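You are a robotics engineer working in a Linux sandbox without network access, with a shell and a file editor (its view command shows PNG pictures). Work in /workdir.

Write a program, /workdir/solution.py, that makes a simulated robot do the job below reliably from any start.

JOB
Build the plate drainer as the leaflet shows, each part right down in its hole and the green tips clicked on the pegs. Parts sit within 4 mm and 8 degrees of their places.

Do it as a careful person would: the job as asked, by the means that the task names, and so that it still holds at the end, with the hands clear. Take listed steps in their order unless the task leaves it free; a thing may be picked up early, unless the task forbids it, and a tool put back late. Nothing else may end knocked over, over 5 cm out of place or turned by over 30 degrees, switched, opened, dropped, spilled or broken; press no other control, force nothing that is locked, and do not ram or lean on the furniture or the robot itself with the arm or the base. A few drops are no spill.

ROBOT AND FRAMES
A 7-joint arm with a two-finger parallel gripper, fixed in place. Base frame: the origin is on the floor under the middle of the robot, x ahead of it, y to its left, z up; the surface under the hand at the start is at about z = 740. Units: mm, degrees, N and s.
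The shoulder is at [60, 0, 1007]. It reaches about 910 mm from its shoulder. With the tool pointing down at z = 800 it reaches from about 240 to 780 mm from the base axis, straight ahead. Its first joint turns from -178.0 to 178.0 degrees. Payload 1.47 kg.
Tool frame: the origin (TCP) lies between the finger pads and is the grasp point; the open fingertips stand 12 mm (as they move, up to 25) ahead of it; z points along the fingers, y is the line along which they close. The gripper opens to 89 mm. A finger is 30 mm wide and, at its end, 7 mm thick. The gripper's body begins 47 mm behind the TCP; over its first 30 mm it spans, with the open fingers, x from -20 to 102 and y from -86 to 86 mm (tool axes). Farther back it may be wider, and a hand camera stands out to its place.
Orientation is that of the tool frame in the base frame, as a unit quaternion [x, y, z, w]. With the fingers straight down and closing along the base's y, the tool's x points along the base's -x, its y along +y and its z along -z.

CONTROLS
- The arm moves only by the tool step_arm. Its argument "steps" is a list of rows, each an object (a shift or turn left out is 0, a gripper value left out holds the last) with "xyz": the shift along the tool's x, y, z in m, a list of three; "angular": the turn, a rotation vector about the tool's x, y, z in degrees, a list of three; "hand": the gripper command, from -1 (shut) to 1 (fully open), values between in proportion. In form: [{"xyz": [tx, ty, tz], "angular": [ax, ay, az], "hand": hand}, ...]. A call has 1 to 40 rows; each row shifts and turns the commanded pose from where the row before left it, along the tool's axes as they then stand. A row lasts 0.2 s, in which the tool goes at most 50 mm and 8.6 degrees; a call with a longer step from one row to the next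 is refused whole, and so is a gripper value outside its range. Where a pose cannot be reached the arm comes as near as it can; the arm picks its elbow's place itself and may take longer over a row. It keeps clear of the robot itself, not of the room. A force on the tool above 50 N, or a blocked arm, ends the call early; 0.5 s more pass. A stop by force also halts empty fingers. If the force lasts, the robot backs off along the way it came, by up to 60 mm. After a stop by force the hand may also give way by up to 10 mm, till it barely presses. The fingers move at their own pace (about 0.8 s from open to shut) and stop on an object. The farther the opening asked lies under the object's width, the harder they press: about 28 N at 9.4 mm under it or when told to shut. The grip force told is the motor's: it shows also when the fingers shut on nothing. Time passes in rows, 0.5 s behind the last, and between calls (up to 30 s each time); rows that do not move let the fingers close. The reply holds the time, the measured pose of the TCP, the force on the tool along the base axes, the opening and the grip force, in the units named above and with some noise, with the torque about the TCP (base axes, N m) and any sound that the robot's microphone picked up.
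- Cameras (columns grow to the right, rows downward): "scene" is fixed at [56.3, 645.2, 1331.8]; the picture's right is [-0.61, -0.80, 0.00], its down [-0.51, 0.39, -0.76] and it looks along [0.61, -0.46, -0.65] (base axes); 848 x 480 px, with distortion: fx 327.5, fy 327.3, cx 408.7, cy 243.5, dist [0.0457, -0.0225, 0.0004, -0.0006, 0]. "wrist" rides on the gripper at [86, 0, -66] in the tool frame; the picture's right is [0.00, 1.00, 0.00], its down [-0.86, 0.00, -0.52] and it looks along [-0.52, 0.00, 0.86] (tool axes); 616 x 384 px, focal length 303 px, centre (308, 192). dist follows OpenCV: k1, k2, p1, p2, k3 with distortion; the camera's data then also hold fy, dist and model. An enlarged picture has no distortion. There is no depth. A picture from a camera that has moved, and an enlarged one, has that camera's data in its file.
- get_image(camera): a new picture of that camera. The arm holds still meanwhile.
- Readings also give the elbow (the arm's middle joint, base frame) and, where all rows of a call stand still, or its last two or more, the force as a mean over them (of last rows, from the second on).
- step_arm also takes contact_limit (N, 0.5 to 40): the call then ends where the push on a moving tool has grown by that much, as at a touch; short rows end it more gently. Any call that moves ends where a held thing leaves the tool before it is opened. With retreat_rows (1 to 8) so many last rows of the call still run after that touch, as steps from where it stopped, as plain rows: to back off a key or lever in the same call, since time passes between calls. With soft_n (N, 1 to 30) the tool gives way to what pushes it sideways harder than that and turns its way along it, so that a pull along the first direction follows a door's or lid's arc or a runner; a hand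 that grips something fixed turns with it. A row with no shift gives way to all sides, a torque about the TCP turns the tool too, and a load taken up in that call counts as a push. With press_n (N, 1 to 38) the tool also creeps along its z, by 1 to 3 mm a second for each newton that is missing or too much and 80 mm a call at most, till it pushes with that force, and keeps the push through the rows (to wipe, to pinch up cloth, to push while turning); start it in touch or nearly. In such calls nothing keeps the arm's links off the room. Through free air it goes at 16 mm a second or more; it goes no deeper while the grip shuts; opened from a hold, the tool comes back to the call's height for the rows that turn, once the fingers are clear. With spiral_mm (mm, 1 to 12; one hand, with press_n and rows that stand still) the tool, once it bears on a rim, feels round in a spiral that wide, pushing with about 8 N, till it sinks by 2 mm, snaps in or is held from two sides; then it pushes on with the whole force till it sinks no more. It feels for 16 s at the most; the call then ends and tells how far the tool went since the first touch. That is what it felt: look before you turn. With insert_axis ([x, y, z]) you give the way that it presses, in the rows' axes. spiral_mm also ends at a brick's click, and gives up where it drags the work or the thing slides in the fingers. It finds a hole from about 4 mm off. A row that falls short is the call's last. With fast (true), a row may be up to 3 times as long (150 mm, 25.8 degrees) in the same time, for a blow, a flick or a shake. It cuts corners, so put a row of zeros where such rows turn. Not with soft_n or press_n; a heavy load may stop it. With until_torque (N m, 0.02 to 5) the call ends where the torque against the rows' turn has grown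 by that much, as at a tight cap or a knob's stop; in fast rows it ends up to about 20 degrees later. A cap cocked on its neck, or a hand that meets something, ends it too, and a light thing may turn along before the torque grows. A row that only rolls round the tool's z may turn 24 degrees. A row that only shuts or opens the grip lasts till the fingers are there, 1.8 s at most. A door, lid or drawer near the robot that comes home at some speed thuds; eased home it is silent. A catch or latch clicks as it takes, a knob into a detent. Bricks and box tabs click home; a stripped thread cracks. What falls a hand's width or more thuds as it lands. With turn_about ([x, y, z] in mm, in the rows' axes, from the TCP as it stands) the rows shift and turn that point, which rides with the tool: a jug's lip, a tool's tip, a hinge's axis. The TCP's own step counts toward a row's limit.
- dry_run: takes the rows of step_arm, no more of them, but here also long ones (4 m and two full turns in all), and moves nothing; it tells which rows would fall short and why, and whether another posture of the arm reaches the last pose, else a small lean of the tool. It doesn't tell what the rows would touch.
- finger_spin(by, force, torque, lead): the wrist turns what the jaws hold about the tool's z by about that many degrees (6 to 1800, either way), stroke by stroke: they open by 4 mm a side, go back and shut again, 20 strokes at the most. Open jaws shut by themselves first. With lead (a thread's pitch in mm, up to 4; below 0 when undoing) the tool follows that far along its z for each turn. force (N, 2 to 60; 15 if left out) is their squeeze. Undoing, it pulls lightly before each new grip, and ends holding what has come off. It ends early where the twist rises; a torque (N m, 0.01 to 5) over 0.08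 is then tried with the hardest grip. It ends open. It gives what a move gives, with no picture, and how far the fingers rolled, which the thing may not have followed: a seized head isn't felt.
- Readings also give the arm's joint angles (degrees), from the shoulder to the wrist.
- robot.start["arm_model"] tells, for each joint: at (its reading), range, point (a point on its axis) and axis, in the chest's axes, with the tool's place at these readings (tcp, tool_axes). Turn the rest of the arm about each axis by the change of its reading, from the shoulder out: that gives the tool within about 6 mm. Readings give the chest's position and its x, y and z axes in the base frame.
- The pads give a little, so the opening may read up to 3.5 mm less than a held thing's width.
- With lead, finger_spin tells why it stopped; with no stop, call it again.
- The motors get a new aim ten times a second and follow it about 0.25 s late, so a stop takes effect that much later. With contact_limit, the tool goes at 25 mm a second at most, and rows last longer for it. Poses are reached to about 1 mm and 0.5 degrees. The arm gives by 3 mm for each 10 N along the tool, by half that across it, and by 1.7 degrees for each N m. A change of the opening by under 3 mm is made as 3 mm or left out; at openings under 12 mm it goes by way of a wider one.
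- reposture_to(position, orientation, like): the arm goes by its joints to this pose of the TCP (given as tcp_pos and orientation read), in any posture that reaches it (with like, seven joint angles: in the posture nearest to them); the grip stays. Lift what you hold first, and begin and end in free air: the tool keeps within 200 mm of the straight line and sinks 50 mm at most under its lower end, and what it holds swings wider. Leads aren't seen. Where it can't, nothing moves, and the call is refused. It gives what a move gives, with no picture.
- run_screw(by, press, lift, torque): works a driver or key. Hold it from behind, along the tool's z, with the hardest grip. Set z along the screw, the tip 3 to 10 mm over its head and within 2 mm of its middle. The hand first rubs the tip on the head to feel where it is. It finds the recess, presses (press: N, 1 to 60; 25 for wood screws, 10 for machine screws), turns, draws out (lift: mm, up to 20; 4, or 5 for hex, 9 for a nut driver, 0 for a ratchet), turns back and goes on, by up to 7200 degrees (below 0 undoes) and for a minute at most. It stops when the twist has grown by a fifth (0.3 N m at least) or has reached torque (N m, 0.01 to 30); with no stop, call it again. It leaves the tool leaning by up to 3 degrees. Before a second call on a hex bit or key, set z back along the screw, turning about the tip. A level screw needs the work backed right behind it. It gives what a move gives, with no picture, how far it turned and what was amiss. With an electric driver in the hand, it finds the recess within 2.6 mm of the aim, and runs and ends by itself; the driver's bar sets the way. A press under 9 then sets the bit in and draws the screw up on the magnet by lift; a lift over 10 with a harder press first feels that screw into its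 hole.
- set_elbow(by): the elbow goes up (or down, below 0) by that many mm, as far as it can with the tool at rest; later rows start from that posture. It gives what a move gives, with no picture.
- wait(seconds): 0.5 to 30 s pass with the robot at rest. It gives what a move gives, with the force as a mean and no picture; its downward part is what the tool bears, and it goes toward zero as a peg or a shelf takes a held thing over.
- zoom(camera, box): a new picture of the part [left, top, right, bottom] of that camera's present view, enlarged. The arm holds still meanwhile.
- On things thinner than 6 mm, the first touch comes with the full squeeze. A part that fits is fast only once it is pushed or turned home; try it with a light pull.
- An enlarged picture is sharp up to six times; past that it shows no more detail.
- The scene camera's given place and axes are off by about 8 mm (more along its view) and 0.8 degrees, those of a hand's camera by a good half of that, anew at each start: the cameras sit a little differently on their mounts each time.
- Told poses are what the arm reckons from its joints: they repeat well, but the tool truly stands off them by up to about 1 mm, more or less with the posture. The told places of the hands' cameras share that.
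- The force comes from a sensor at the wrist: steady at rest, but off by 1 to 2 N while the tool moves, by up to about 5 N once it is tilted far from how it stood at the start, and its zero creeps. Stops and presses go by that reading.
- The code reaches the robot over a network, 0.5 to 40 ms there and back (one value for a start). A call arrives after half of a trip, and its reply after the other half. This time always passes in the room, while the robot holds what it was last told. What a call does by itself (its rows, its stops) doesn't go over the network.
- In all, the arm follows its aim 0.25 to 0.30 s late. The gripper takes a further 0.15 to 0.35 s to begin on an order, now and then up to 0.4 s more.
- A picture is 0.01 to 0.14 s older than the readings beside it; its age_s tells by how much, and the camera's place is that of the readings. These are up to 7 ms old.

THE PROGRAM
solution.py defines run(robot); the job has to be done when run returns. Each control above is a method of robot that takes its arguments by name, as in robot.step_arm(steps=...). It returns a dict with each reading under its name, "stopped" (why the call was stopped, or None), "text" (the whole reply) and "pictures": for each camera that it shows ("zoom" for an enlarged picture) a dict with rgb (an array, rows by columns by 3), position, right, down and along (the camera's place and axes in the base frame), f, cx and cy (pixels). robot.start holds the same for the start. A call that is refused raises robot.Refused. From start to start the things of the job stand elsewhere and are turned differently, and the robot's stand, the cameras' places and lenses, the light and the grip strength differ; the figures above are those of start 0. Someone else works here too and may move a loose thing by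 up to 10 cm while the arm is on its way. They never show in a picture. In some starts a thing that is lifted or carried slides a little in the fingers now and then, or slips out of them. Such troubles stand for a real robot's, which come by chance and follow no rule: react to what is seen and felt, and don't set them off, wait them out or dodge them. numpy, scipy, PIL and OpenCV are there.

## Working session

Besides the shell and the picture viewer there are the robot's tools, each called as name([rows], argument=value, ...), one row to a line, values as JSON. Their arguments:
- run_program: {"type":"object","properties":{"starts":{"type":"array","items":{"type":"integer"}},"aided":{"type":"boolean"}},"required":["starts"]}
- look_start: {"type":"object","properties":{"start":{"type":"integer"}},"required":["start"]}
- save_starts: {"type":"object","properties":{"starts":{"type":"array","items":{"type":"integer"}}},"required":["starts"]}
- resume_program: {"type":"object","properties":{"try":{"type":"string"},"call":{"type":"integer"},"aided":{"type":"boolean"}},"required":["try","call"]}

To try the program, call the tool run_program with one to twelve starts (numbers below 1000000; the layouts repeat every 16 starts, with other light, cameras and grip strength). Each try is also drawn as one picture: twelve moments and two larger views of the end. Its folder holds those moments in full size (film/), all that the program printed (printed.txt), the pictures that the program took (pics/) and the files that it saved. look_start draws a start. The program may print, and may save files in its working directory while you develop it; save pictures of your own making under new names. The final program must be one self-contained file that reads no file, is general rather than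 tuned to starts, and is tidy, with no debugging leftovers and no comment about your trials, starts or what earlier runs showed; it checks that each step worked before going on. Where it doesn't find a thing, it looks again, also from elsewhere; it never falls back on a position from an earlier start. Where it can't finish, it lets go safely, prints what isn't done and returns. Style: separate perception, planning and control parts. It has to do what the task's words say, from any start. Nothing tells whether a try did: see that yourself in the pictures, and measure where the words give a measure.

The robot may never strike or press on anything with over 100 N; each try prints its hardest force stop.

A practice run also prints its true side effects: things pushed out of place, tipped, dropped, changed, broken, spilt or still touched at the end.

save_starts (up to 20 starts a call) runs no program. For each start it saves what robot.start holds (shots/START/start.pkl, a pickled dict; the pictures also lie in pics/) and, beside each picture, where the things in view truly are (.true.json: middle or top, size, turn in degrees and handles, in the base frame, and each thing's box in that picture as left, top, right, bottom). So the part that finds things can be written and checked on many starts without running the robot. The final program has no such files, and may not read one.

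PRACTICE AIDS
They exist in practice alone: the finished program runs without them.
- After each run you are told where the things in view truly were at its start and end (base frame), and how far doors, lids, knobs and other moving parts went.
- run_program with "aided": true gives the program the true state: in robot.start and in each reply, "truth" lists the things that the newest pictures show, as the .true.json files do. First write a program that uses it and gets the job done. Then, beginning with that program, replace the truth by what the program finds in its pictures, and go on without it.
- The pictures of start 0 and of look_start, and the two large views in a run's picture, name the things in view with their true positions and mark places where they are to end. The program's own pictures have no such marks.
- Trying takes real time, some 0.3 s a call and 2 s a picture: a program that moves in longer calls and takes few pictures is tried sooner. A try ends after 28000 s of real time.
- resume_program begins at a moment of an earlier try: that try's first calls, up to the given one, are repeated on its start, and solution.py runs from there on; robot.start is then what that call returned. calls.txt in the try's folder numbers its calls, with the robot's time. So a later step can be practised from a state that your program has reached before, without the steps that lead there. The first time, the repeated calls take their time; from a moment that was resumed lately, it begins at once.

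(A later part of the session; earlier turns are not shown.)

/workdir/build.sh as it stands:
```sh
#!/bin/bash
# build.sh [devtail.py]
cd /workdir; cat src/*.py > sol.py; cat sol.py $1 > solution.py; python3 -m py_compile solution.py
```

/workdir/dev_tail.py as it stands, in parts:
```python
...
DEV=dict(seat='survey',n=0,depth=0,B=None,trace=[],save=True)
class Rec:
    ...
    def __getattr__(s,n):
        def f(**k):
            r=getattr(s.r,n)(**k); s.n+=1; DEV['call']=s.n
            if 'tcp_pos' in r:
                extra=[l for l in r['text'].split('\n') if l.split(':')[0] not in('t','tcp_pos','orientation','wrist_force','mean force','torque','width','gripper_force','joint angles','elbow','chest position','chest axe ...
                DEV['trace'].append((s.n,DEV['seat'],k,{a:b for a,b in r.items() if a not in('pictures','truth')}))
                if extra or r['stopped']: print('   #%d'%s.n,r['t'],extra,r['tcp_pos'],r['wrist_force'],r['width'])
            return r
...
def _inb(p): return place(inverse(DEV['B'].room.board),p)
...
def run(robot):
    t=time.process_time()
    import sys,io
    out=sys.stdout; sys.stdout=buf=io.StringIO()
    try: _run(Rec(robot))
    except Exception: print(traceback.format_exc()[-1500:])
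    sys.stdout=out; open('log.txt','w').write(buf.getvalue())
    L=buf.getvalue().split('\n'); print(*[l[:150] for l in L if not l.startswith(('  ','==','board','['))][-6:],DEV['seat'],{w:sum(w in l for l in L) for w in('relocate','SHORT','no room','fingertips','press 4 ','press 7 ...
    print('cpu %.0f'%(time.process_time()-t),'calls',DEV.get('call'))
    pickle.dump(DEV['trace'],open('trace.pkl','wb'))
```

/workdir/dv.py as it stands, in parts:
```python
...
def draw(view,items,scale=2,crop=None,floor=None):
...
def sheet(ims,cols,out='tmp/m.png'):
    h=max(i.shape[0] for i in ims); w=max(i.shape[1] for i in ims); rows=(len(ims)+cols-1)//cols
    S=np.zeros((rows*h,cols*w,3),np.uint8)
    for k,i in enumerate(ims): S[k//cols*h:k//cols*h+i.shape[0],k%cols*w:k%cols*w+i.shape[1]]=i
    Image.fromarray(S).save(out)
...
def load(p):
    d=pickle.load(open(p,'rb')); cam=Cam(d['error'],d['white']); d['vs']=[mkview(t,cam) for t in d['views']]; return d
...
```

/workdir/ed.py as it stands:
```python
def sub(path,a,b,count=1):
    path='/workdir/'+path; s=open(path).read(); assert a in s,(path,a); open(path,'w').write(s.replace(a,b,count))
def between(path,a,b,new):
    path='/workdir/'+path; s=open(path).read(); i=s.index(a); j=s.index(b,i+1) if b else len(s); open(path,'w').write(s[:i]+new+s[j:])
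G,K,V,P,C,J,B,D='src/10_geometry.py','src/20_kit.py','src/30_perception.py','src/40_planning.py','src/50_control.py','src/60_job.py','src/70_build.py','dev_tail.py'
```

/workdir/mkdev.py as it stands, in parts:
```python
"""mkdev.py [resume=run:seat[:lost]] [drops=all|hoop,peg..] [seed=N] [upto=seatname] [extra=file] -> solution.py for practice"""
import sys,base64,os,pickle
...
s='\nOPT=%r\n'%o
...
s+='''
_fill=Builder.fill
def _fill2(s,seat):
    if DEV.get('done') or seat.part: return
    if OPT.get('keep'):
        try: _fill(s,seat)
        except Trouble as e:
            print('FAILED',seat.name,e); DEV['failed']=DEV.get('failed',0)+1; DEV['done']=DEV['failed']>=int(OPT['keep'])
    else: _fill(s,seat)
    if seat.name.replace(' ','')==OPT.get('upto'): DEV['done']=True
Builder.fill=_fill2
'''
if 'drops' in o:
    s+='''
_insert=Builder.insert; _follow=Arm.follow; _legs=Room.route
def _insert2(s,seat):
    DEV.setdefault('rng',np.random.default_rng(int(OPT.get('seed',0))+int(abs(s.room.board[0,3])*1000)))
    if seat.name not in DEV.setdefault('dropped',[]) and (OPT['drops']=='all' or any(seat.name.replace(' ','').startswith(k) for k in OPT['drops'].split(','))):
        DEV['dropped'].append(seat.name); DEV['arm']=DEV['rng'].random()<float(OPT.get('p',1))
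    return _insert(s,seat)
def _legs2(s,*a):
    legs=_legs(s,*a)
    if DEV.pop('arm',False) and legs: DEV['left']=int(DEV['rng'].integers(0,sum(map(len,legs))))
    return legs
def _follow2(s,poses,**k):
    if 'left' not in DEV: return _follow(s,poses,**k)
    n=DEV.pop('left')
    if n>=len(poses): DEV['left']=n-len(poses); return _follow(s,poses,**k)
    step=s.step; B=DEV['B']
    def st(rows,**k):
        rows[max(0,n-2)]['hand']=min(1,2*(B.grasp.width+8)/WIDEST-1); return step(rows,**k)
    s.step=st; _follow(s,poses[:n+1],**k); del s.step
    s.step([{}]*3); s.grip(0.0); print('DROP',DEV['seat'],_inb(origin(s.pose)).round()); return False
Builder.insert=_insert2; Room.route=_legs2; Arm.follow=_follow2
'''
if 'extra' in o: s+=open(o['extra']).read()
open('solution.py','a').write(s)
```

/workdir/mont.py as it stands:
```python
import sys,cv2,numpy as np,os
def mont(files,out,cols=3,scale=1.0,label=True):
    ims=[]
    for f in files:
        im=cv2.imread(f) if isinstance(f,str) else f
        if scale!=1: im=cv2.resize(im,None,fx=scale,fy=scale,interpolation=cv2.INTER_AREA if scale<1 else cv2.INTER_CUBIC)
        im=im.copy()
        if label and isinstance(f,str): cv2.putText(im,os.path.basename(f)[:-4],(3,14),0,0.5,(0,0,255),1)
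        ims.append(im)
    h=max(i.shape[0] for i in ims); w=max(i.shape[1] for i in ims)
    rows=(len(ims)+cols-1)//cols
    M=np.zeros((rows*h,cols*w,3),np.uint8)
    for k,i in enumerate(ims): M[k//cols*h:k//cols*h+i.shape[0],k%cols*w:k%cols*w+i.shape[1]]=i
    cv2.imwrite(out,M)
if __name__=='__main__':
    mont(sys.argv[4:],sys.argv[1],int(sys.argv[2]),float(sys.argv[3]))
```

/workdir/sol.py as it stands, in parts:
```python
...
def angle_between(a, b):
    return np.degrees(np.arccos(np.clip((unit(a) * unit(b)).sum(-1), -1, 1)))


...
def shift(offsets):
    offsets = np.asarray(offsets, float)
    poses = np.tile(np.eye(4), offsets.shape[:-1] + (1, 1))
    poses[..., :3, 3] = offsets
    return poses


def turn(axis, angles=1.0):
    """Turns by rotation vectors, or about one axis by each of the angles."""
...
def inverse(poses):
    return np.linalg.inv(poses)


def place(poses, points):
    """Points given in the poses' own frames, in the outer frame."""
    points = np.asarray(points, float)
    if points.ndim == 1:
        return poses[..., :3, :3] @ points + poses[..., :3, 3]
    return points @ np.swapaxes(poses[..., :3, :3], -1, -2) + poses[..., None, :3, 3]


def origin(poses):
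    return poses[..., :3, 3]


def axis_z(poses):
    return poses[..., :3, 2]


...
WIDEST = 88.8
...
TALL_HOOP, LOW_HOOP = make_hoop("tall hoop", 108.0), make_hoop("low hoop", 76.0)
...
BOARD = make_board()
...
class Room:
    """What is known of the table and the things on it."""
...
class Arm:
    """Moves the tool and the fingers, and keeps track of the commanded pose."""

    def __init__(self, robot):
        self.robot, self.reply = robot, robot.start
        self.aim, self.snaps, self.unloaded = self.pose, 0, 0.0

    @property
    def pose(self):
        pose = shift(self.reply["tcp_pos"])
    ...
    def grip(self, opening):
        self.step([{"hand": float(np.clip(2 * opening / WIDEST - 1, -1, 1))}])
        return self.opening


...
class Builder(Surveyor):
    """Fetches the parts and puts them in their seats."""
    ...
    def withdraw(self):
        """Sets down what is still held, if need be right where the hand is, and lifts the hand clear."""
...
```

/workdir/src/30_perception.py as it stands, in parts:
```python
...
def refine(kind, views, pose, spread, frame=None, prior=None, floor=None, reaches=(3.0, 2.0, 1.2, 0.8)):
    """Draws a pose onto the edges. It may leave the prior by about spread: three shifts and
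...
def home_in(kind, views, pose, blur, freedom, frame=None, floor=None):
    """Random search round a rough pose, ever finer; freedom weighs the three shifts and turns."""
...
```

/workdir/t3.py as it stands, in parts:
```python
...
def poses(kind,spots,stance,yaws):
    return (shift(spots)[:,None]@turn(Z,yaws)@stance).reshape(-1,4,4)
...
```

```bash
cd /workdir && python3 - <<'E'
from ed import *
between('mkdev.py',"_fill=Builder.fill","if 'extra' in o",'''_fill=Builder.fill
def _fill2(s,seat):
    if DEV.get('done') or seat.part or seat.kind in DEV.setdefault('skip',[]) or (seat.host and not seat.host.part): return
    if OPT.get('keep'):
        try: _fill(s,seat)
        except Trouble as e:
            print('FAILED',seat.name,e); DEV['skip'].append(seat.kind); DEV['done']=len(DEV['skip'])>=int(OPT['keep']); s.withdraw()
    else: _fill(s,seat)
    if seat.name.replace(' ','')==OPT.get('upto'): DEV['done']=True
Builder.fill=_fill2
\'\'\'
if 'drops' in o:
    s+=\'\'\'
_way=Room.way_out; _follow=Arm.follow; _legs=Room.route
def _way2(s,*a):
    rng=DEV.setdefault('rng',np.random.default_rng(int(OPT.get('seed',0))+int(abs(s.board[0,3])*1000))); name=DEV['seat']
    if name not in DEV.setdefault('dropped',[]) and (OPT['drops']=='all' or any(name.replace(' ','').startswith(k) for k in OPT['drops'].split(','))):
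        DEV['dropped'].append(name)
        if rng.random()<float(OPT.get('p',1)): DEV['arm']='early' if rng.random()<float(OPT.get('early',.65)) else 'any'
    return _way(s,*a)
def _legs2(s,*a):
    legs=_legs(s,*a)
    how=DEV.pop('arm',None) if legs else None
    if how: DEV['left']=int(DEV['rng'].integers(0,min(sum(map(len,legs)),5 if how=='early' else 99)))
    return legs
def _follow2(s,poses,**k):
    if 'left' not in DEV: return _follow(s,poses,**k)
    n=DEV.pop('left')
    if n>=len(poses): DEV['left']=n-len(poses); return _follow(s,poses,**k)
    step=s.step; B=DEV['B']
    def st(rows,**k):
        rows[max(0,n-2)]['hand']=min(1,2*(B.grasp.width+8)/WIDEST-1); return step(rows,**k)
    s.step=st; _follow(s,poses[:n+1],**k); del s.step
    s.step([{}]*3); print('DROP',DEV['seat'],_inb(origin(s.pose)).round()); s.grip(0.0); return False
Room.way_out=_way2; Room.route=_legs2; Arm.follow=_follow2
\'\'\'
''')
sub(D,"""    L=buf.getvalue().split('\\n'); print(*[l[:150] for l in L if not l.startswith(('  ','==','board','['))][-6:]""","""    L=buf.getvalue().split('\\n'); print(*[l[:130] for l in L if not l.startswith(('  ','==','board','[','DROP'))][-4:]""")
E
python3 mkdev.py drops=all p=0.4 keep=3 seed=1; python3 -m pyflakes sol.py 2>/dev/null | head
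```

```text
(no output)
```

run_program(starts=[5,14,12,2])

```text
start 5: the program ran to its end; ended at 1371 s after 733 calls; force stops 0; side effects: none; picture: runs/021_start5/film.png
truly, at the start (base frame, mm): tall plate hoop middle [440.0, 558.0, 804.0], turned -90.0 degrees; tall plate hoop middle [440.0, 492.0, 804.0], turned -90.0 degrees; tall plate hoop middle [440.0, 459.0, 804.0], turned -90.0 degrees; tall plate hoop middle [440.0, 393.0, 804.0], turned -90.0 degrees; low saucer hoop middle [440.0, 522.0, 788.0], turned -90.0 degrees; low saucer hoop middle [440.0, 423.0, 788.0], turned -90.0 degrees; low saucer hoop middle [440.0, 357.0, 788.0], turned -90.0 degrees; glass peg middle [395.0, -80.0, 807.0], turned -90.0 degrees; glass peg middle [395.0, -136.0, 807.0], turned -90.0 degrees; glass peg middle [395.0, -192.0, 807.0], turned -90.0 degrees; glass peg middle [395.0, -248.0, 807.0], turned -90.0 degrees; cutlery pot middle [507.0, -186.0, 797.0], turned 89.0 degrees; pot drain insert middle [594.0, -136.0, 809.0], turned -162.0 degrees; peg tip middle [312.0, 0.0, 761.0], turned 146.0 degrees; peg tip middle [357.0, -101.0, 761.0], turned 135.0 degrees; peg tip middle [272.0, -202.0, 761.0], turned -18.0 degrees
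truly, at the end (base frame, mm): tall plate hoop middle [411.0, 174.0, 812.0], turned -90.0 degrees; tall plate hoop middle [410.0, 211.0, 812.0], turned -90.0 degrees; tall plate hoop middle [410.0, 241.0, 812.0], turned -90.0 degrees; tall plate hoop middle [410.0, 267.0, 812.0], turned -90.0 degrees; low saucer hoop middle [411.0, 117.0, 796.0], turned -90.0 degrees; low saucer hoop middle [433.0, 446.0, 769.0], turned 147.0 degrees; low saucer hoop middle [411.0, 147.0, 796.0], turned 90.0 degrees; glass peg middle [518.0, 243.0, 815.0], turned 43.0 degrees; glass peg middle [518.0, 163.0, 815.0], turned 149.0 degrees; glass peg middle [518.0, 83.0, 815.0], turned 2.0 degrees; glass peg middle [519.0, 3.0, 815.0], turned -98.0 degrees; cutlery pot middle [413.0, 17.0, 812.0], turned 73.0 degrees; pot drain insert middle [595.0, -158.0, 809.0], turned -162.0 degrees; peg tip middle [518.0, 243.0, 872.0], turned 172.0 degrees; peg tip middle [518.0, 163.0, 871.0], turned -134.0 degrees; peg tip middle [518.0, 83.0, 871.0], turned 34.0 degrees
FAILED hoop 7 no low hoop could be reached FAILED pot no pot could be found The plate drainer is built.  pot {'relocate': 7, 'fingertips': 1, 'press 4 ': 15, 'press 7 ': 4, 'check q': 32, 'snap': 3, 'DROP': 6, 'FAILED': 2, 'left the': 1, 'BOARD': 1}
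cpu 264 calls 733

start 14: the program ran to its end; ended at 1297 s after 757 calls; force stops 0; side effects: drainer hoop0 on the floor; picture: runs/021_start14/film.png
truly, at the start (base frame, mm): tall plate hoop middle [22.0, 671.0, 804.0], turned -45.0 degrees; tall plate hoop middle [69.0, 624.0, 804.0], turned -45.0 degrees; tall plate hoop middle [92.0, 601.0, 804.0], turned -45.0 degrees; tall plate hoop middle [139.0, 554.0, 804.0], turned -45.0 degrees; low saucer hoop middle [48.0, 645.0, 788.0], turned -45.0 degrees; low saucer hoop middle [118.0, 575.0, 788.0], turned -45.0 degrees; low saucer hoop middle [165.0, 528.0, 788.0], turned -45.0 degrees; glass peg middle [442.0, 187.0, 807.0], turned -45.0 degrees; glass peg middle [482.0, 148.0, 807.0], turned -45.0 degrees; glass peg middle [521.0, 108.0, 807.0], turned -45.0 degrees; glass peg middle [561.0, 69.0, 807.0], turned -45.0 degrees; cutlery pot middle [564.0, 311.0, 797.0], turned -128.0 degrees; pot drain insert middle [633.0, 217.0, 809.0], turned -72.0 degrees; peg tip middle [351.0, 175.0, 761.0], turned -51.0 degrees; peg tip middle [386.0, 71.0, 761.0], turned -140.0 degrees; peg tip middle [482.0, 100.0, 761.0], turned 120.0 degrees
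truly, at the end (base frame, mm): tall plate hoop middle [233.0, 418.0, 812.0], turned -45.0 degrees; tall plate hoop middle [212.0, 440.0, 812.0], turned 135.0 degrees; tall plate hoop middle [188.0, 464.0, 812.0], turned -45.0 degrees; low saucer hoop middle [319.0, 335.0, 796.0], turned -45.0 degrees; low saucer hoop middle [298.0, 356.0, 796.0], turned -45.0 degrees; low saucer hoop middle [274.0, 378.0, 796.0], turned 135.0 degrees; glass peg middle [284.0, 520.0, 815.0], turned 90.0 degrees; glass peg middle [342.0, 464.0, 815.0], turned 89.0 degrees; glass peg middle [398.0, 407.0, 815.0], turned -105.0 degrees; glass peg middle [455.0, 351.0, 815.0], turned -127.0 degrees; cutlery pot middle [375.0, 277.0, 805.0], turned 165.0 degrees; pot drain insert middle [375.0, 276.0, 821.0], turned 17.0 degrees; peg tip middle [284.0, 520.0, 872.0], turned -152.0 degrees; peg tip middle [342.0, 464.0, 872.0], turned -60.0 degrees; peg tip middle [398.0, 407.0, 872.0], turned 29.0 degrees; peg tip middle [455.0, 351.0, 872.0], turned 104.0 degrees
FAILED hoop 4 no tall hoop could be reached The plate drainer is built.  insert {'relocate': 8, 'press 4 ': 25, 'press 7 ': 5, 'check q': 32, 'snap': 4, 'DROP': 6, 'FAILED': 1}
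cpu 249 calls 757

start 12: the program ran to its end; ended at 2091 s after 911 calls; force stops 15, the hardest at 63 N; side effects: none; picture: runs/021_start12/film.png
truly, at the start (base frame, mm): tall plate hoop middle [490.0, 558.0, 804.0], turned -90.0 degrees; tall plate hoop middle [490.0, 492.0, 804.0], turned -90.0 degrees; tall plate hoop middle [490.0, 459.0, 804.0], turned -90.0 degrees; tall plate hoop middle [490.0, 393.0, 804.0], turned -90.0 degrees; low saucer hoop middle [490.0, 522.0, 788.0], turned -90.0 degrees; low saucer hoop middle [490.0, 423.0, 788.0], turned -90.0 degrees; low saucer hoop middle [490.0, 357.0, 788.0], turned -90.0 degrees; glass peg middle [445.0, -80.0, 807.0], turned -90.0 degrees; glass peg middle [445.0, -136.0, 807.0], turned -90.0 degrees; glass peg middle [445.0, -192.0, 807.0], turned -90.0 degrees; glass peg middle [445.0, -248.0, 807.0], turned -90.0 degrees; cutlery pot middle [574.0, -86.0, 797.0], turned -73.0 degrees; pot drain insert middle [528.0, -221.0, 809.0], turned -179.0 degrees; peg tip middle [392.0, -118.0, 761.0], turned 93.0 degrees; peg tip middle [408.0, -163.0, 761.0], turned 163.0 degrees; peg tip middle [352.0, -198.0, 761.0], turned -153.0 degrees
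truly, at the end (base frame, mm): tall plate hoop middle [461.0, 260.0, 812.0], turned -90.0 degrees; tall plate hoop middle [460.0, 230.0, 812.0], turned 90.0 degrees; tall plate hoop middle [461.0, 294.0, 812.0], turned -90.0 degrees; tall plate hoop middle [398.0, 466.0, 763.0], turned 180.0 degrees; low saucer hoop middle [460.0, 140.0, 796.0], turned -90.0 degrees; low saucer hoop middle [514.0, 359.0, 761.0], turned -172.0 degrees; low saucer hoop middle [461.0, 172.0, 796.0], turned 90.0 degrees; glass peg middle [568.0, 265.0, 815.0], turned 65.0 degrees; glass peg middle [568.0, 185.0, 815.0], turned -161.0 degrees; glass peg middle [568.0, 105.0, 815.0], turned -164.0 degrees; glass peg middle [569.0, 25.0, 815.0], turned -64.0 degrees; cutlery pot middle [574.0, -86.0, 797.0], turned -73.0 degrees; pot drain insert middle [528.0, -221.0, 809.0], turned -179.0 degrees; peg tip middle [396.0, -109.0, 761.0], turned 95.0 degrees; peg tip middle [568.0, 265.0, 872.0], turned -73.0 degrees; peg tip middle [568.0, 185.0, 872.0], turned 157.0 degrees
FAILED hoop 4 no tall hoop could be found FAILED hoop 7 no low hoop could be reached The plate drainer is built.  hoop 7 {'relocate': 10, 'SHORT': 23, 'no room': 3, 'fingertips': 1, 'press 4 ': 9, 'press 7 ': 3, 'check q': 24, 'snap': 2, 'DROP': 7, 'FAILED': 3, 'NOWAY': 8}
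cpu 738 calls 911

start 2: the program ran to its end; ended at 2007 s after 983 calls; force stops 0; side effects: none; picture: runs/021_start2/film.png
truly, at the start (base frame, mm): tall plate hoop middle [-13.0, 777.0, 804.0], turned -45.0 degrees; tall plate hoop middle [34.0, 730.0, 804.0], turned -45.0 degrees; tall plate hoop middle [57.0, 707.0, 804.0], turned -45.0 degrees; tall plate hoop middle [104.0, 660.0, 804.0], turned -45.0 degrees; low saucer hoop middle [13.0, 751.0, 788.0], turned -45.0 degrees; low saucer hoop middle [83.0, 681.0, 788.0], turned -45.0 degrees; low saucer hoop middle [129.0, 634.0, 788.0], turned -45.0 degrees; glass peg middle [407.0, 293.0, 807.0], turned -45.0 degrees; glass peg middle [446.0, 254.0, 807.0], turned -45.0 degrees; glass peg middle [486.0, 214.0, 807.0], turned -45.0 degrees; glass peg middle [525.0, 175.0, 807.0], turned -45.0 degrees; cutlery pot middle [634.0, 343.0, 797.0], turned 55.0 degrees; pot drain insert middle [513.0, 387.0, 809.0], turned 32.0 degrees; peg tip middle [271.0, 258.0, 761.0], turned -117.0 degrees; peg tip middle [404.0, 216.0, 761.0], turned 19.0 degrees; peg tip middle [406.0, 74.0, 749.0], turned -42.0 degrees
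truly, at the end (base frame, mm): tall plate hoop middle [196.0, 526.0, 812.0], turned -45.0 degrees; tall plate hoop middle [177.0, 545.0, 812.0], turned -45.0 degrees; tall plate hoop middle [98.0, 831.0, 753.0], turned -180.0 degrees; tall plate hoop middle [158.0, 564.0, 812.0], turned -45.0 degrees; low saucer hoop middle [241.0, 481.0, 796.0], turned -45.0 degrees; low saucer hoop middle [155.0, 601.0, 780.0], turned -45.0 degrees; glass peg middle [249.0, 625.0, 815.0], turned 146.0 degrees; glass peg middle [306.0, 568.0, 815.0], turned 38.0 degrees; glass peg middle [363.0, 511.0, 815.0], turned -15.0 degrees; glass peg middle [419.0, 455.0, 815.0], turned -56.0 degrees; cutlery pot middle [340.0, 382.0, 805.0], turned 83.0 degrees; pot drain insert middle [339.0, 381.0, 821.0], turned -134.0 degrees; peg tip middle [249.0, 625.0, 872.0], turned 165.0 degrees; peg tip middle [306.0, 568.0, 872.0], turned 176.0 degrees; peg tip middle [419.0, 455.0, 871.0], turned -45.0 degrees; peg tip middle [363.0, 511.0, 872.0], turned -158.0 degrees
FAILED hoop 4 no tall hoop could be reached FAILED hoop 6 no low hoop could be reached The plate drainer is built.  insert {'relocate': 12, 'fingertips': 1, 'press 4 ': 22, 'press 7 ': 4, 'check q': 28, 'snap': 3, 'DROP': 8, 'FAILED': 2, 'left the': 1}
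cpu 607 calls 983
```

```bash
cd /workdir && cat > lf.sh <<'E'
#!/bin/bash
# lf.sh run : only the seats with incidents
python3 - "$@" <<'P'
import sys,re
t=open(f'runs/{sys.argv[1]}/log.txt').read()
for b in t.split('\n== ')[1:]:
    name=b.split(' t ')[0].replace(' ','')
    if (len(sys.argv)>2 and name in sys.argv[2:]) or (len(sys.argv)==2 and re.search('DROP|relocate|FAILED|left the|BOARD',b)):
        L=[l for l in b.split('\n') if not re.match(r'   ! (check_hold|follow_route|travel|fill)|  reposture|  relocate|  hunt',l) and 'snap' not in l and 'thud' not in l]
        if len(sys.argv)==2: L=[l for l in L if not re.match(r'  (press|check q|inhand|mouth|confirm|inspect|plan)|    flat',l)]
        L=[re.sub(' +',' ',l.replace(", ''",'').replace('the commanded pose','').replace('the force on the tool changed by as much as was asked','contact'))[:int(__import__('os').environ.get('W',130))] for l in L]
        n=int(__import__('os').environ.get('N',14)); print('==','\n'.join(L[:n])+('\n ...(%d) '%len(L)+L[-1] if len(L)>n else ''))
P
E
chmod +x lf.sh; for s in 5 14 12 2; do echo "#### $s"; N=9 W=90 ./lf.sh 021_start$s; done
```

```text
#### 5
== peg 2 t 86.3 # 49
DROP peg 2 [ -1. -138. 146.]
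 ! try_travel Lost('the peg was lost')
 -> peg [ 6. -190. -1.] 110 missing 0
== peg 3 t 156.4 # 94
DROP peg 3 [ -39. -296. 120.]
 ! try_travel Lost('the peg was lost')
 -> peg [ -21. -251. -19.] 90 missing 0
== peg 4 t 234.0 # 140
DROP peg 4 [ -38. -351. 120.]
 ! try_travel Lost('the peg was lost')
 -> peg [ -8. -329. -20.] 90 missing 0
== tip 2 t 366.4 # 235
DROP tip 2 [ -9. -101. 122.]
 ! try_travel Lost('the tip was lost')
 -> tip [ -48. -165. 12.] 0 missing 0
== hoop 7 t 727.2 # 478
DROP hoop 7 [-11. 272. 131.]
 ! try_travel Lost('the low hoop was lost')
 -> low hoop [-15. 323. -8.] 87 missing 0
 no plan
FAILED hoop 7 no low hoop could be reached
== pot t 798.9 # 505
DROP pot [ -39. -115. 107.]
 ! try_travel Lost('the pot was lost')
 #516 819.8 ['stopped in row 3: the held thing left the tool; is now the measured one'] [4
 -> low hoop [-15. 323. -8.] 87 missing 1
 ! take Lost('the pot was lost')
 BOARD moved [ 0.05 -23.09 0.08] 0.1259553193419366
 -> low hoop [-15. 346. -8.] 87 missing 1
FAILED pot no pot could be found
 ...(12) 
#### 14
== peg 1 t 46.2 # 23
DROP peg 1 [ -40. -186. 145.]
 ! try_travel Lost('the peg was lost')
 -> peg [ -97. -217. -20.] 90 missing 0
 -> peg [ -15. -243. 32.] 1 missing 0
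== peg 2 t 268.1 # 190
DROP peg 2 [ -24. -201. 147.]
 ! try_travel Lost('the peg was lost')
 -> peg [ -5. -193. -5.] 109 missing 0
== tip 2 t 426.9 # 298
DROP tip 2 [ -55. -112. 91.]
 ! try_travel Lost('the tip was lost')
 -> tip [ -90. -156. 7.] 180 missing 0
 #332 503.1 ["stopped in row 5: contact; now lies on the row's line, as far along as the t
== tip 3 t 557.2 # 368
DROP tip 3 [ -45. -240. 66.]
 ! try_travel Lost('the tip was lost')
 -> tip [ -83. -286. -16.] 90 missing 0
== hoop 2 t 685.3 # 453
DROP hoop 2 [-12. 328. 163.]
 ! try_travel Lost('the tall hoop was lost')
 -> tall hoop [155. 383. -24.] 87 missing 0
 -> tall hoop [ -20. -249. -10.] 83 missing 0
== hoop 4 t 937.7 # 577
DROP hoop 4 [-24. 259. 243.]
 ! try_travel Lost('the tall hoop was lost')
 -> tall hoop [171. 112. -1.] 90 missing 0
 no plan
FAILED hoop 4 no tall hoop could be reached
#### 12
== peg 3 t 108.3 # 67
DROP peg 3 [ 43. -103. 132.]
 ! try_travel Lost('the peg was lost')
 -> peg [ 49. -67. 5.] 90 missing 0
== tip 1 t 214.1 # 135
DROP tip 1 [ -93. -229. 44.]
 ! try_travel Lost('the tip was lost')
 -> tip [-105. -254. -19.] 180 missing 0
 no plan
== tip 3 t 354.1 # 206
 no plan
DROP tip 3 [ -79. -410. 38.]
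 ! try_travel Lost('the tip was lost')
 -> tip [ -79. -411. -15.] 1 missing 0
 fingertips True
== tip 4 t 463.7 # 262
 no plan
FAILED tip 4 no tip could be reached
== hoop 1 t 479.8 # 263
DROP hoop 1 [-10. 262. 154.]
 ! try_travel Lost('the tall hoop was lost')
 -> tall hoop [-10. 423. 28.] 3 missing 0
 no plan
== hoop 2 t 629.1 # 333
 no plan
DROP hoop 2 [-25. 236. 246.]
 ! try_travel Lost('the tall hoop was lost')
 -> tall hoop [-29. 284. 26.] 73 missing 0
== hoop 3 t 757.2 # 391
 ! take Lost('the tall hoop was lost')
 -> tall hoop [-25. 286. 22.] 70 missing 0
 take: no room
== hoop 4 t 1001.2 # 475
 ! take Lost('the tall hoop was lost')
 -> tall hoop [-38. 251. 15.] 70 missing 0
DROP hoop 4 [-49. 341. 213.]
 ! try_travel Lost('the tall hoop was lost')
 #639 1453.5 ['stops so far: 1, the hardest at 63 N', 'stopped in row 9: the force on the 
 SHORT [-16. 11. -14.] [ 4. -0. 12.] [-36.2, 31.2, -27.5, 78.9, 8.1, 58.8, 49.2]
 #640 1456.1 ['stops so far: 1, the hardest at 63 N'] [284.2, -369.7, 1092.9] [0.4, -0.7, 
 SHORT [ 2. 2. -6.] [-0. -1. -0.] [-32.7, -8.3, -23.7, 104.3, -3.4, 84.8, 2.2]
 ...(144)  #808 1854.6 ['stops so far: 15, the hardest at 63 N'] [411.0, 534.5, 1042.5] [0.9, -0.9, 
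== hoop 6 t 1888.1 # 829
 #830 1890.1 ['stops so far: 15, the hardest at 63 N'] [458.3, 140.6, 910.4] [0.3, -0.6, -
 #831 1892.9 ['stops so far: 15, the hardest at 63 N'] [471.0, 427.2, 906.4] [1.3, -0.4, -
 #833 1895.7 ['stops so far: 15, the hardest at 63 N'] [477.3, 424.7, 874.7] [1.3, -0.4, -
 #834 1897.9 ['stops so far: 15, the hardest at 63 N'] [486.8, 417.1, 836.6] [1.4, -0.3, -
 #835 1899.0 ['stops so far: 15, the hardest at 63 N'] [486.9, 416.9, 836.5] [1.0, -0.7, -
 #836 1900.2 ['stops so far: 15, the hardest at 63 N'] [487.1, 412.9, 866.5] [1.4, -0.4, -
 #837 1902.0 ['stops so far: 15, the hardest at 63 N'] [487.3, 412.1, 906.7] [1.1, -0.1, -
 #838 1903.1 ['stops so far: 15, the hardest at 63 N'] [487.3, 412.1, 906.4] [1.0, 0.0, -1
 ...(64)  #908 2070.3 ['stops so far: 15, the hardest at 63 N'] [437.8, 111.7, 908.4] [0.6, -1.2, -
== hoop 7 t 2070.3 # 909
 no plan
FAILED hoop 7 no low hoop could be reached
 #910 2090.2 ['stops so far: 15, the hardest at 63 N'] [437.5, 111.9, 1008.7] [0.4, -1.1, 
The plate drainer is built.
 #911 2091.3 ['stops so far: 15, the hardest at 63 N'] [438.0, 112.4, 1108.3] [0.5, -1.0, 

#### 2
== peg 2 t 96.5 # 49
DROP peg 2 [ 7. -121. 148.]
 ! try_travel Lost('the peg was lost')
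 -> peg [ -9. -161. 5.] 90 missing 0
 #81 147.4 ['stopped in row 4: the held thing left the tool; is now the measured one'] [42
 ! take Lost('the peg was lost')
 -> peg [ -12. -186. -1.] 69 missing 0
 -> peg [ -21. -250. 32.] 0 missing 0
== peg 3 t 333.1 # 226
DROP peg 3 [ 8. -188. 126.]
 ! try_travel Lost('the peg was lost')
 -> peg [ 40. -236. -20.] 90 missing 0
== tip 1 t 448.1 # 297
 ! take Lost('the tip was lost')
 -> tip [-163. -250. -16.] 0 missing 0
DROP tip 1 [-58. -81. 87.]
 ! try_travel Lost('the tip was lost')
 -> tip [ -77. -130. 9.] 90 missing 0
== tip 2 t 548.9 # 364
DROP tip 2 [ -46. -162. 77.]
 ! try_travel Lost('the tip was lost')
 -> tip [ -66. -202. -15.] 0 missing 0
== tip 4 t 664.8 # 436
DROP tip 4 [-179. -350. 39.]
 ! try_travel Lost('the tip was lost')
 -> tip [-206. -358. -27.] 90 missing 0
== hoop 2 t 817.6 # 527
DROP hoop 2 [-58. 279. 235.]
 ! try_travel Lost('the tall hoop was lost')
 -> tall hoop [106. 374. -24.] 92 missing 0
 no plan
== hoop 4 t 1045.6 # 620
 no plan
FAILED hoop 4 no tall hoop could be reached
== hoop 5 t 1064.6 # 621
DROP hoop 5 [-23. 140. 211.]
 ! try_travel Lost('the low hoop was lost')
 -> low hoop [-12. 171. -3.] 92 missing 0
 no plan
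== hoop 6 t 1180.0 # 674
 no plan
DROP hoop 6 [-19. 330. 210.]
 ! try_travel Lost('the low hoop was lost')
 -> low hoop [ 7. -124. 31.] 155 missing 0
 no plan
 ! take Lost('the low hoop was lost')
 -> low hoop [-12. 171. -3.] 92 missing 1
 no plan
 ...(11) FAILED hoop 6 no low hoop could be reached
```

```bash
cd /workdir && sed -i "s/if l.split(':')\[0\] not in('t',/if l.split(':')[0] not in('stops so far','t',/" dev_tail.py; N=60 W=200 ./lf.sh 021_start12 hoop4 | sed "s/'stops so far: [0-9]*, the hardest at 63 N',\? \?//" | grep -v "^ #[0-9]* [0-9.]* \[\] " | head -24; ls runs/021_start12/*hoop4*jpg | head -30 | xargs -n1 basename | tr '\n' ' '
```

```text
== hoop 4 t 1001.2 # 475
 plan 0.3 lean 11 twist -53 grasp 1 stop None cpu 0.1
 confirm q 0.34 moved [ 5.76 1.67 -0.38] tilt 4.1
 ! take Lost('the tall hoop was lost')
 flat [(0.49, 106, 393, -24, 92), (0.49, 106, 393, -24, 92), (0.47, 2, 404, -25, 89)] askew [(0.58, -200, 357, 77, 93), (0.55, -5, 404, 22, 90), (0.53, -39, 251, 16, 72)]
 inspect 0.34 flat [(0.34, -190, 353, 27, 3)] askew [(0.21, -198, 356, 78, 92, 'X')] [ 0.02 -0.05 1. ]
 inspect 0.60 flat [(0.44, -1, 401, -23, 90)] askew [(0.6, -6, 404, 23, 90)] [1. 0. 0.01]
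 inspect 0.69 flat [(0.35, -23, 261, -23, 93)] askew [(0.69, -38, 251, 15, 70)] [0.35 0.87 0.34]
 -> tall hoop [-38. 251. 15.] 70 missing 0
 plan 10.3 lean 34 twist -85 grasp 199 stop None cpu 19.2
 confirm q 0.64 moved [ 1.51 -1.13 -0.2 ] tilt 70.2
DROP hoop 4 [-49. 341. 213.]
 ! try_travel Lost('the tall hoop was lost')
 flat [(0.53, -108, 321, -23, 85), (0.46, -114, 323, -23, 87), (0.41, 99, 237, -22, 94)] askew [(0.57, -101, 321, -11, 81), (0.57, -101, 321, -12, 81), (0.5, 46, 293, 14, 90)]
 inspect 0.51 flat [(0.51, -100, 321, -23, 88)] askew [(0.46, -101, 320, -13, 79)] [ 0.94 -0.33 0.03]
 inspect 0.32 flat [(0.32, 57, 292, 28, 2)] askew [(0.32, 46, 295, 14, 91)] [ 0.03 -0. 1. ]
 inspect 0.37 flat [(0.37, 109, 235, -24, 92)] askew [(0.31, 96, 233, -5, 91)] [ 0.01 -1. -0.03]
 flat [(0.6, -101, 320, -24, 81), (0.5, -109, 324, -24, 87), (0.47, -8, 376, 29, 3, 'X')] askew [(0.61, -21, 403, 16, 90, 'X'), (0.59, -102, 321, -18, 85), (0.58, -100, 320, -19, 72)]
 inspect 0.53 flat [(0.53, -98, 318, -24, 87)] askew [(0.52, -98, 321, -20, 78)] [ 0.93 -0.36 0.05]
 flat [(0.9, 149, 169, 18, 1, 'X'), (0.81, 148, 183, 18, 1, 'X'), (0.58, 176, 158, 18, 1)] askew [(0.47, 0, 405, 17, 93, 'X'), (0.44, 62, 330, 6, 104), (0.42, 60, 319, 1, 83)]
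 inspect 0.29 flat [(0.29, 185, 165, 19, 2, 'X')] askew [(0.29, 179, 156, 16, 10, 'X')] [-0.03 -0.03 1. ]
 inspect 0.48 flat [(0.48, 108, 390, -24, 90)] askew [(0.48, 108, 390, -22, 90)] [-0. 1. -0.]
 flat [(0.52, -17, 388, -21, 89), (0.51, -18, 389, -22, 93), (0.47, 106, 395, -22, 90)] askew [(0.53, -12, 443, 2, 89), (0.53, 59, 450, 4, 104), (0.49, -44, 451, 3, 96)]
 inspect 0.50 flat [(0.5, -10, 442, 18, 1)] askew [(0.47, -12, 444, 3, 91)] [0.02 0.01 1. ]
o062_hoop4_pick0.jpg o063_hoop4_hunt0.jpg o063_hoop4_hunt1.jpg o063_hoop4_hunt2.jpg o064_hoop4_inspect0.jpg o064_hoop4_inspect1.jpg o065_hoop4_inspect0.jpg o065_hoop4_inspect1.jpg o066_hoop4_inspect0.jpg o066_hoop4_inspect1.jpg o067_hoop4_pick0.jpg o068_hoop4_hunt0.jpg o068_hoop4_hunt1.jpg o068_hoop4_hunt2.jpg o069_hoop4_inspect0.jpg o069_hoop4_inspect1.jpg o070_hoop4_inspect0.jpg o070_hoop4_inspect1.jpg o071_hoop4_inspect0.jpg o071_hoop4_inspect1.jpg o072_hoop4_hunt0.jpg o072_hoop4_hunt1.jpg o072_hoop4_hunt2.jpg o073_hoop4_inspect0.jpg o073_hoop4_inspect1.jpg o074_hoop4_hunt0.jpg o074_hoop4_hunt1.jpg o074_hoop4_hunt2.jpg o075_hoop4_inspect0.jpg o075_hoop4_inspect1.jpg 
```

```bash
cd /workdir && python3 mont.py tmp/m.png 3 0.42 runs/021_start12/o06{3_hoop4_hunt0,6_hoop4_inspect0,8_hoop4_hunt0,9_hoop4_inspect0}.jpg runs/021_start14/$(ls runs/021_start14 | grep "hoop2_hunt0" | head -1) runs/021_start14/$(ls runs/021_start14 | grep "hoop4_inspect0" | tail -1) runs/021_start5/$(ls runs/021_start5 | grep "hoop7_inspect0" | tail -1) runs/021_start2/$(ls runs/021_start2 | grep "hoop2_inspect0" | tail -1) runs/021_start2/$(ls runs/021_start2 | grep "hoop5_inspect0" | tail -1); grep -n "#639" runs/021_start12/log.txt | cut -c1-400; grep -B4 "#639" runs/021_start12/log.txt | cut -c1-200 | head -4
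```

```text
244:   #639 1453.5 ['stops so far: 1, the hardest at 63 N', 'stopped in row 9: the force on the tool passed its limit at 63 N (the readings are from after the stop); the commanded pose is now the measured one'] [409.9, -570.6, 988.8] [0.3, 0.9, -2.3] 4.8
  inspect 0.37 flat [(0.37, 145, -252, 18, 3, 'X')] askew [(0.31, 150, -262, 13, 100, '')] [-0.04 -0.04  1.  ]
  inspect 0.45 flat [(0.37, 144, -239, 19, 4, 'X')] askew [(0.45, 145, -236, 10, 95, '')] [ 0.01  1.   -0.1 ]
  inspect 0.42 flat [(0.42, 186, -149, 19, 3, '')] askew [(0.39, 189, -157, 23, 4, 'X')] [ 0.06 -0.    1.  ]
    flat [(0.52, 94, -402, -24, 90, ''), (0.46, -138, -403, -24, 90, ''), (0.39, 105, -394, -23, 90, '')] askew [(0.54, -90, -768, 5, 94, ''), (0.53, -74, -770, 2, 95, ''), (0.43, 16, -779, -15, 92, '
```

View /workdir/tmp/m.png

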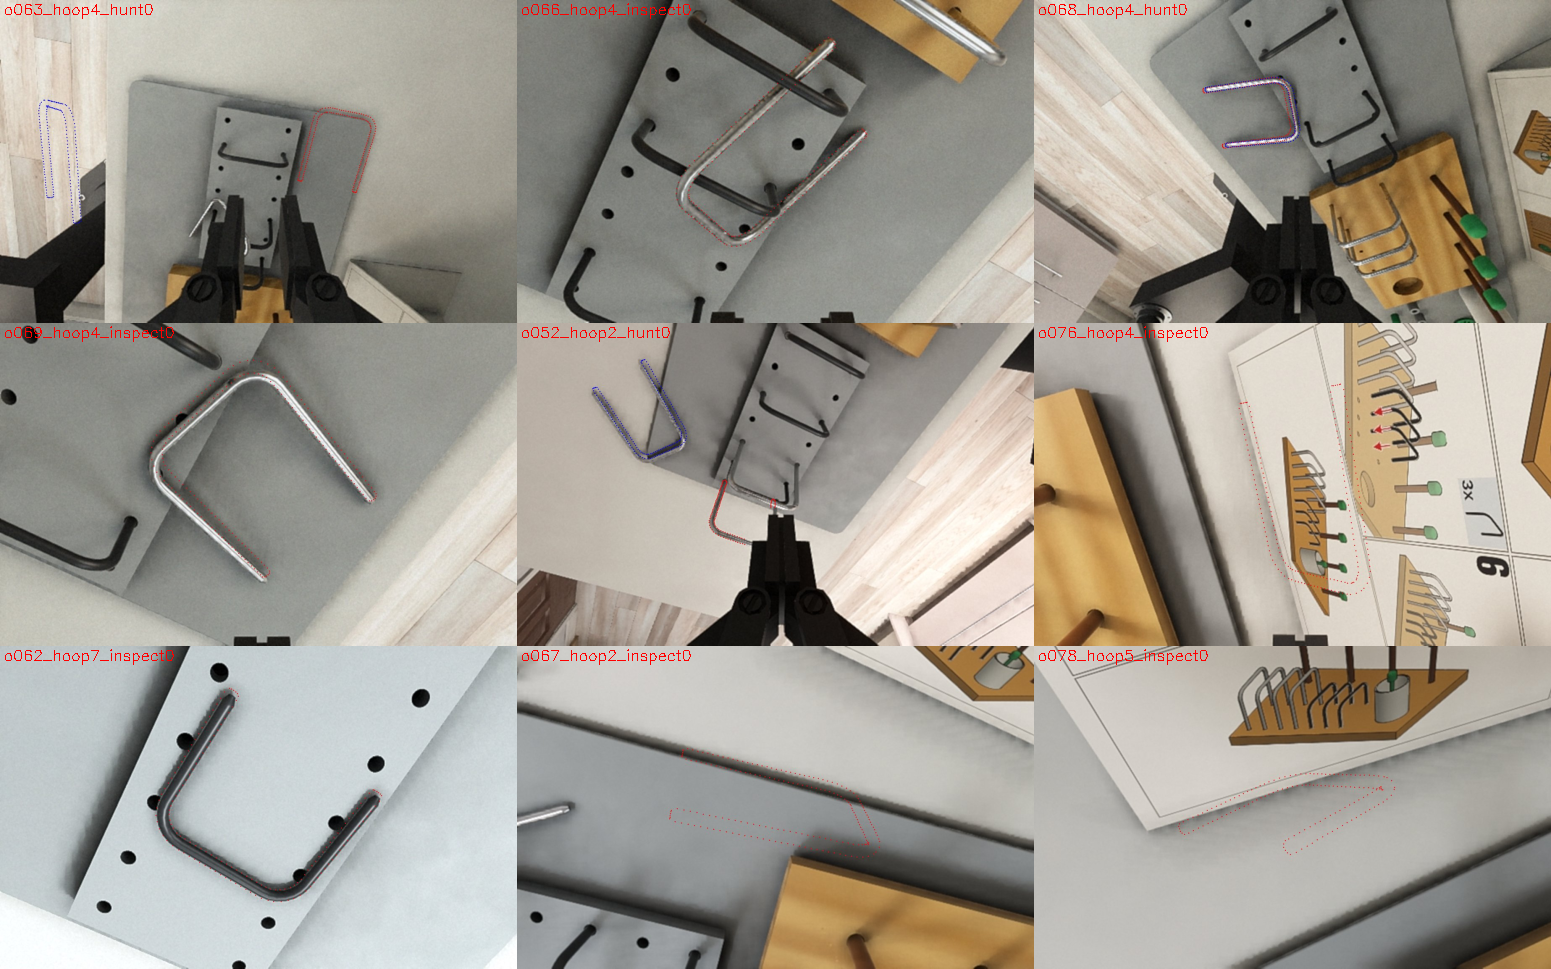

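```bash
cd /workdir && cat > t29.py <<'E'
from dv import *
d=load('runs/021_start12/o069_hoop4_inspect.pkl'); h=load('runs/021_start12/o068_hoop4_hunt.pkl'); k=TALL_HOOP; B=d['board']
p=h['items'][1][1]; ims=[]
rng=np.random.default_rng(0); res=[]
for i in range(12):
    c=shift(place(p,k.middle)); q=c@shift(rng.normal(size=3)*2.5)@turn(rng.normal(size=3)*3)@inverse(c)@p
    f=refine(k,d['vs'],home_in(k,d['vs'],q,1.5,[1]*6),(5,5,5,8,8,8)); res.append(f)
res.sort(key=lambda f:-f.quality)
for f in res[:6]: print(round(f.quality,2),place(inverse(B)@f.pose,k.middle),angle_between(axis_z(f.pose),Z).round(),[round(refine(k,[v],f.pose,(.1,)*6).quality,2) for v in d['vs']])
ims=[draw(v,[(k,res[0].pose,(255,0,0))],2)[100:700,250:950] for v in d['vs']]
sc=np.array(Image.open(glob.glob('shots/12/pics/*scene.png')[0]).convert('RGB'))
sheet([cv2.resize(i,None,fx=.75,fy=.75,interpolation=cv2.INTER_AREA) for i in ims]+[cv2.resize(sc,None,fx=.62,fy=.62,interpolation=cv2.INTER_AREA)],3)
E
python3 t29.py
```

```text
0.56 [-97.97 320.76 -15.11] 78.0 [np.float64(0.5), np.float64(0.64)]
0.52 [-100.36  320.15  -16.94] 79.0 [np.float64(0.48), np.float64(0.56)]
0.52 [-98.35 320.79 -13.34] 81.0 [np.float64(0.41), np.float64(0.61)]
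0.52 [-100.45  320.12  -17.18] 80.0 [np.float64(0.48), np.float64(0.57)]
0.51 [-98.77 320.97 -10.75] 83.0 [np.float64(0.46), np.float64(0.57)]
0.51 [-97.85 321.8  -11.23] 78.0 [np.float64(0.53), np.float64(0.53)]
```

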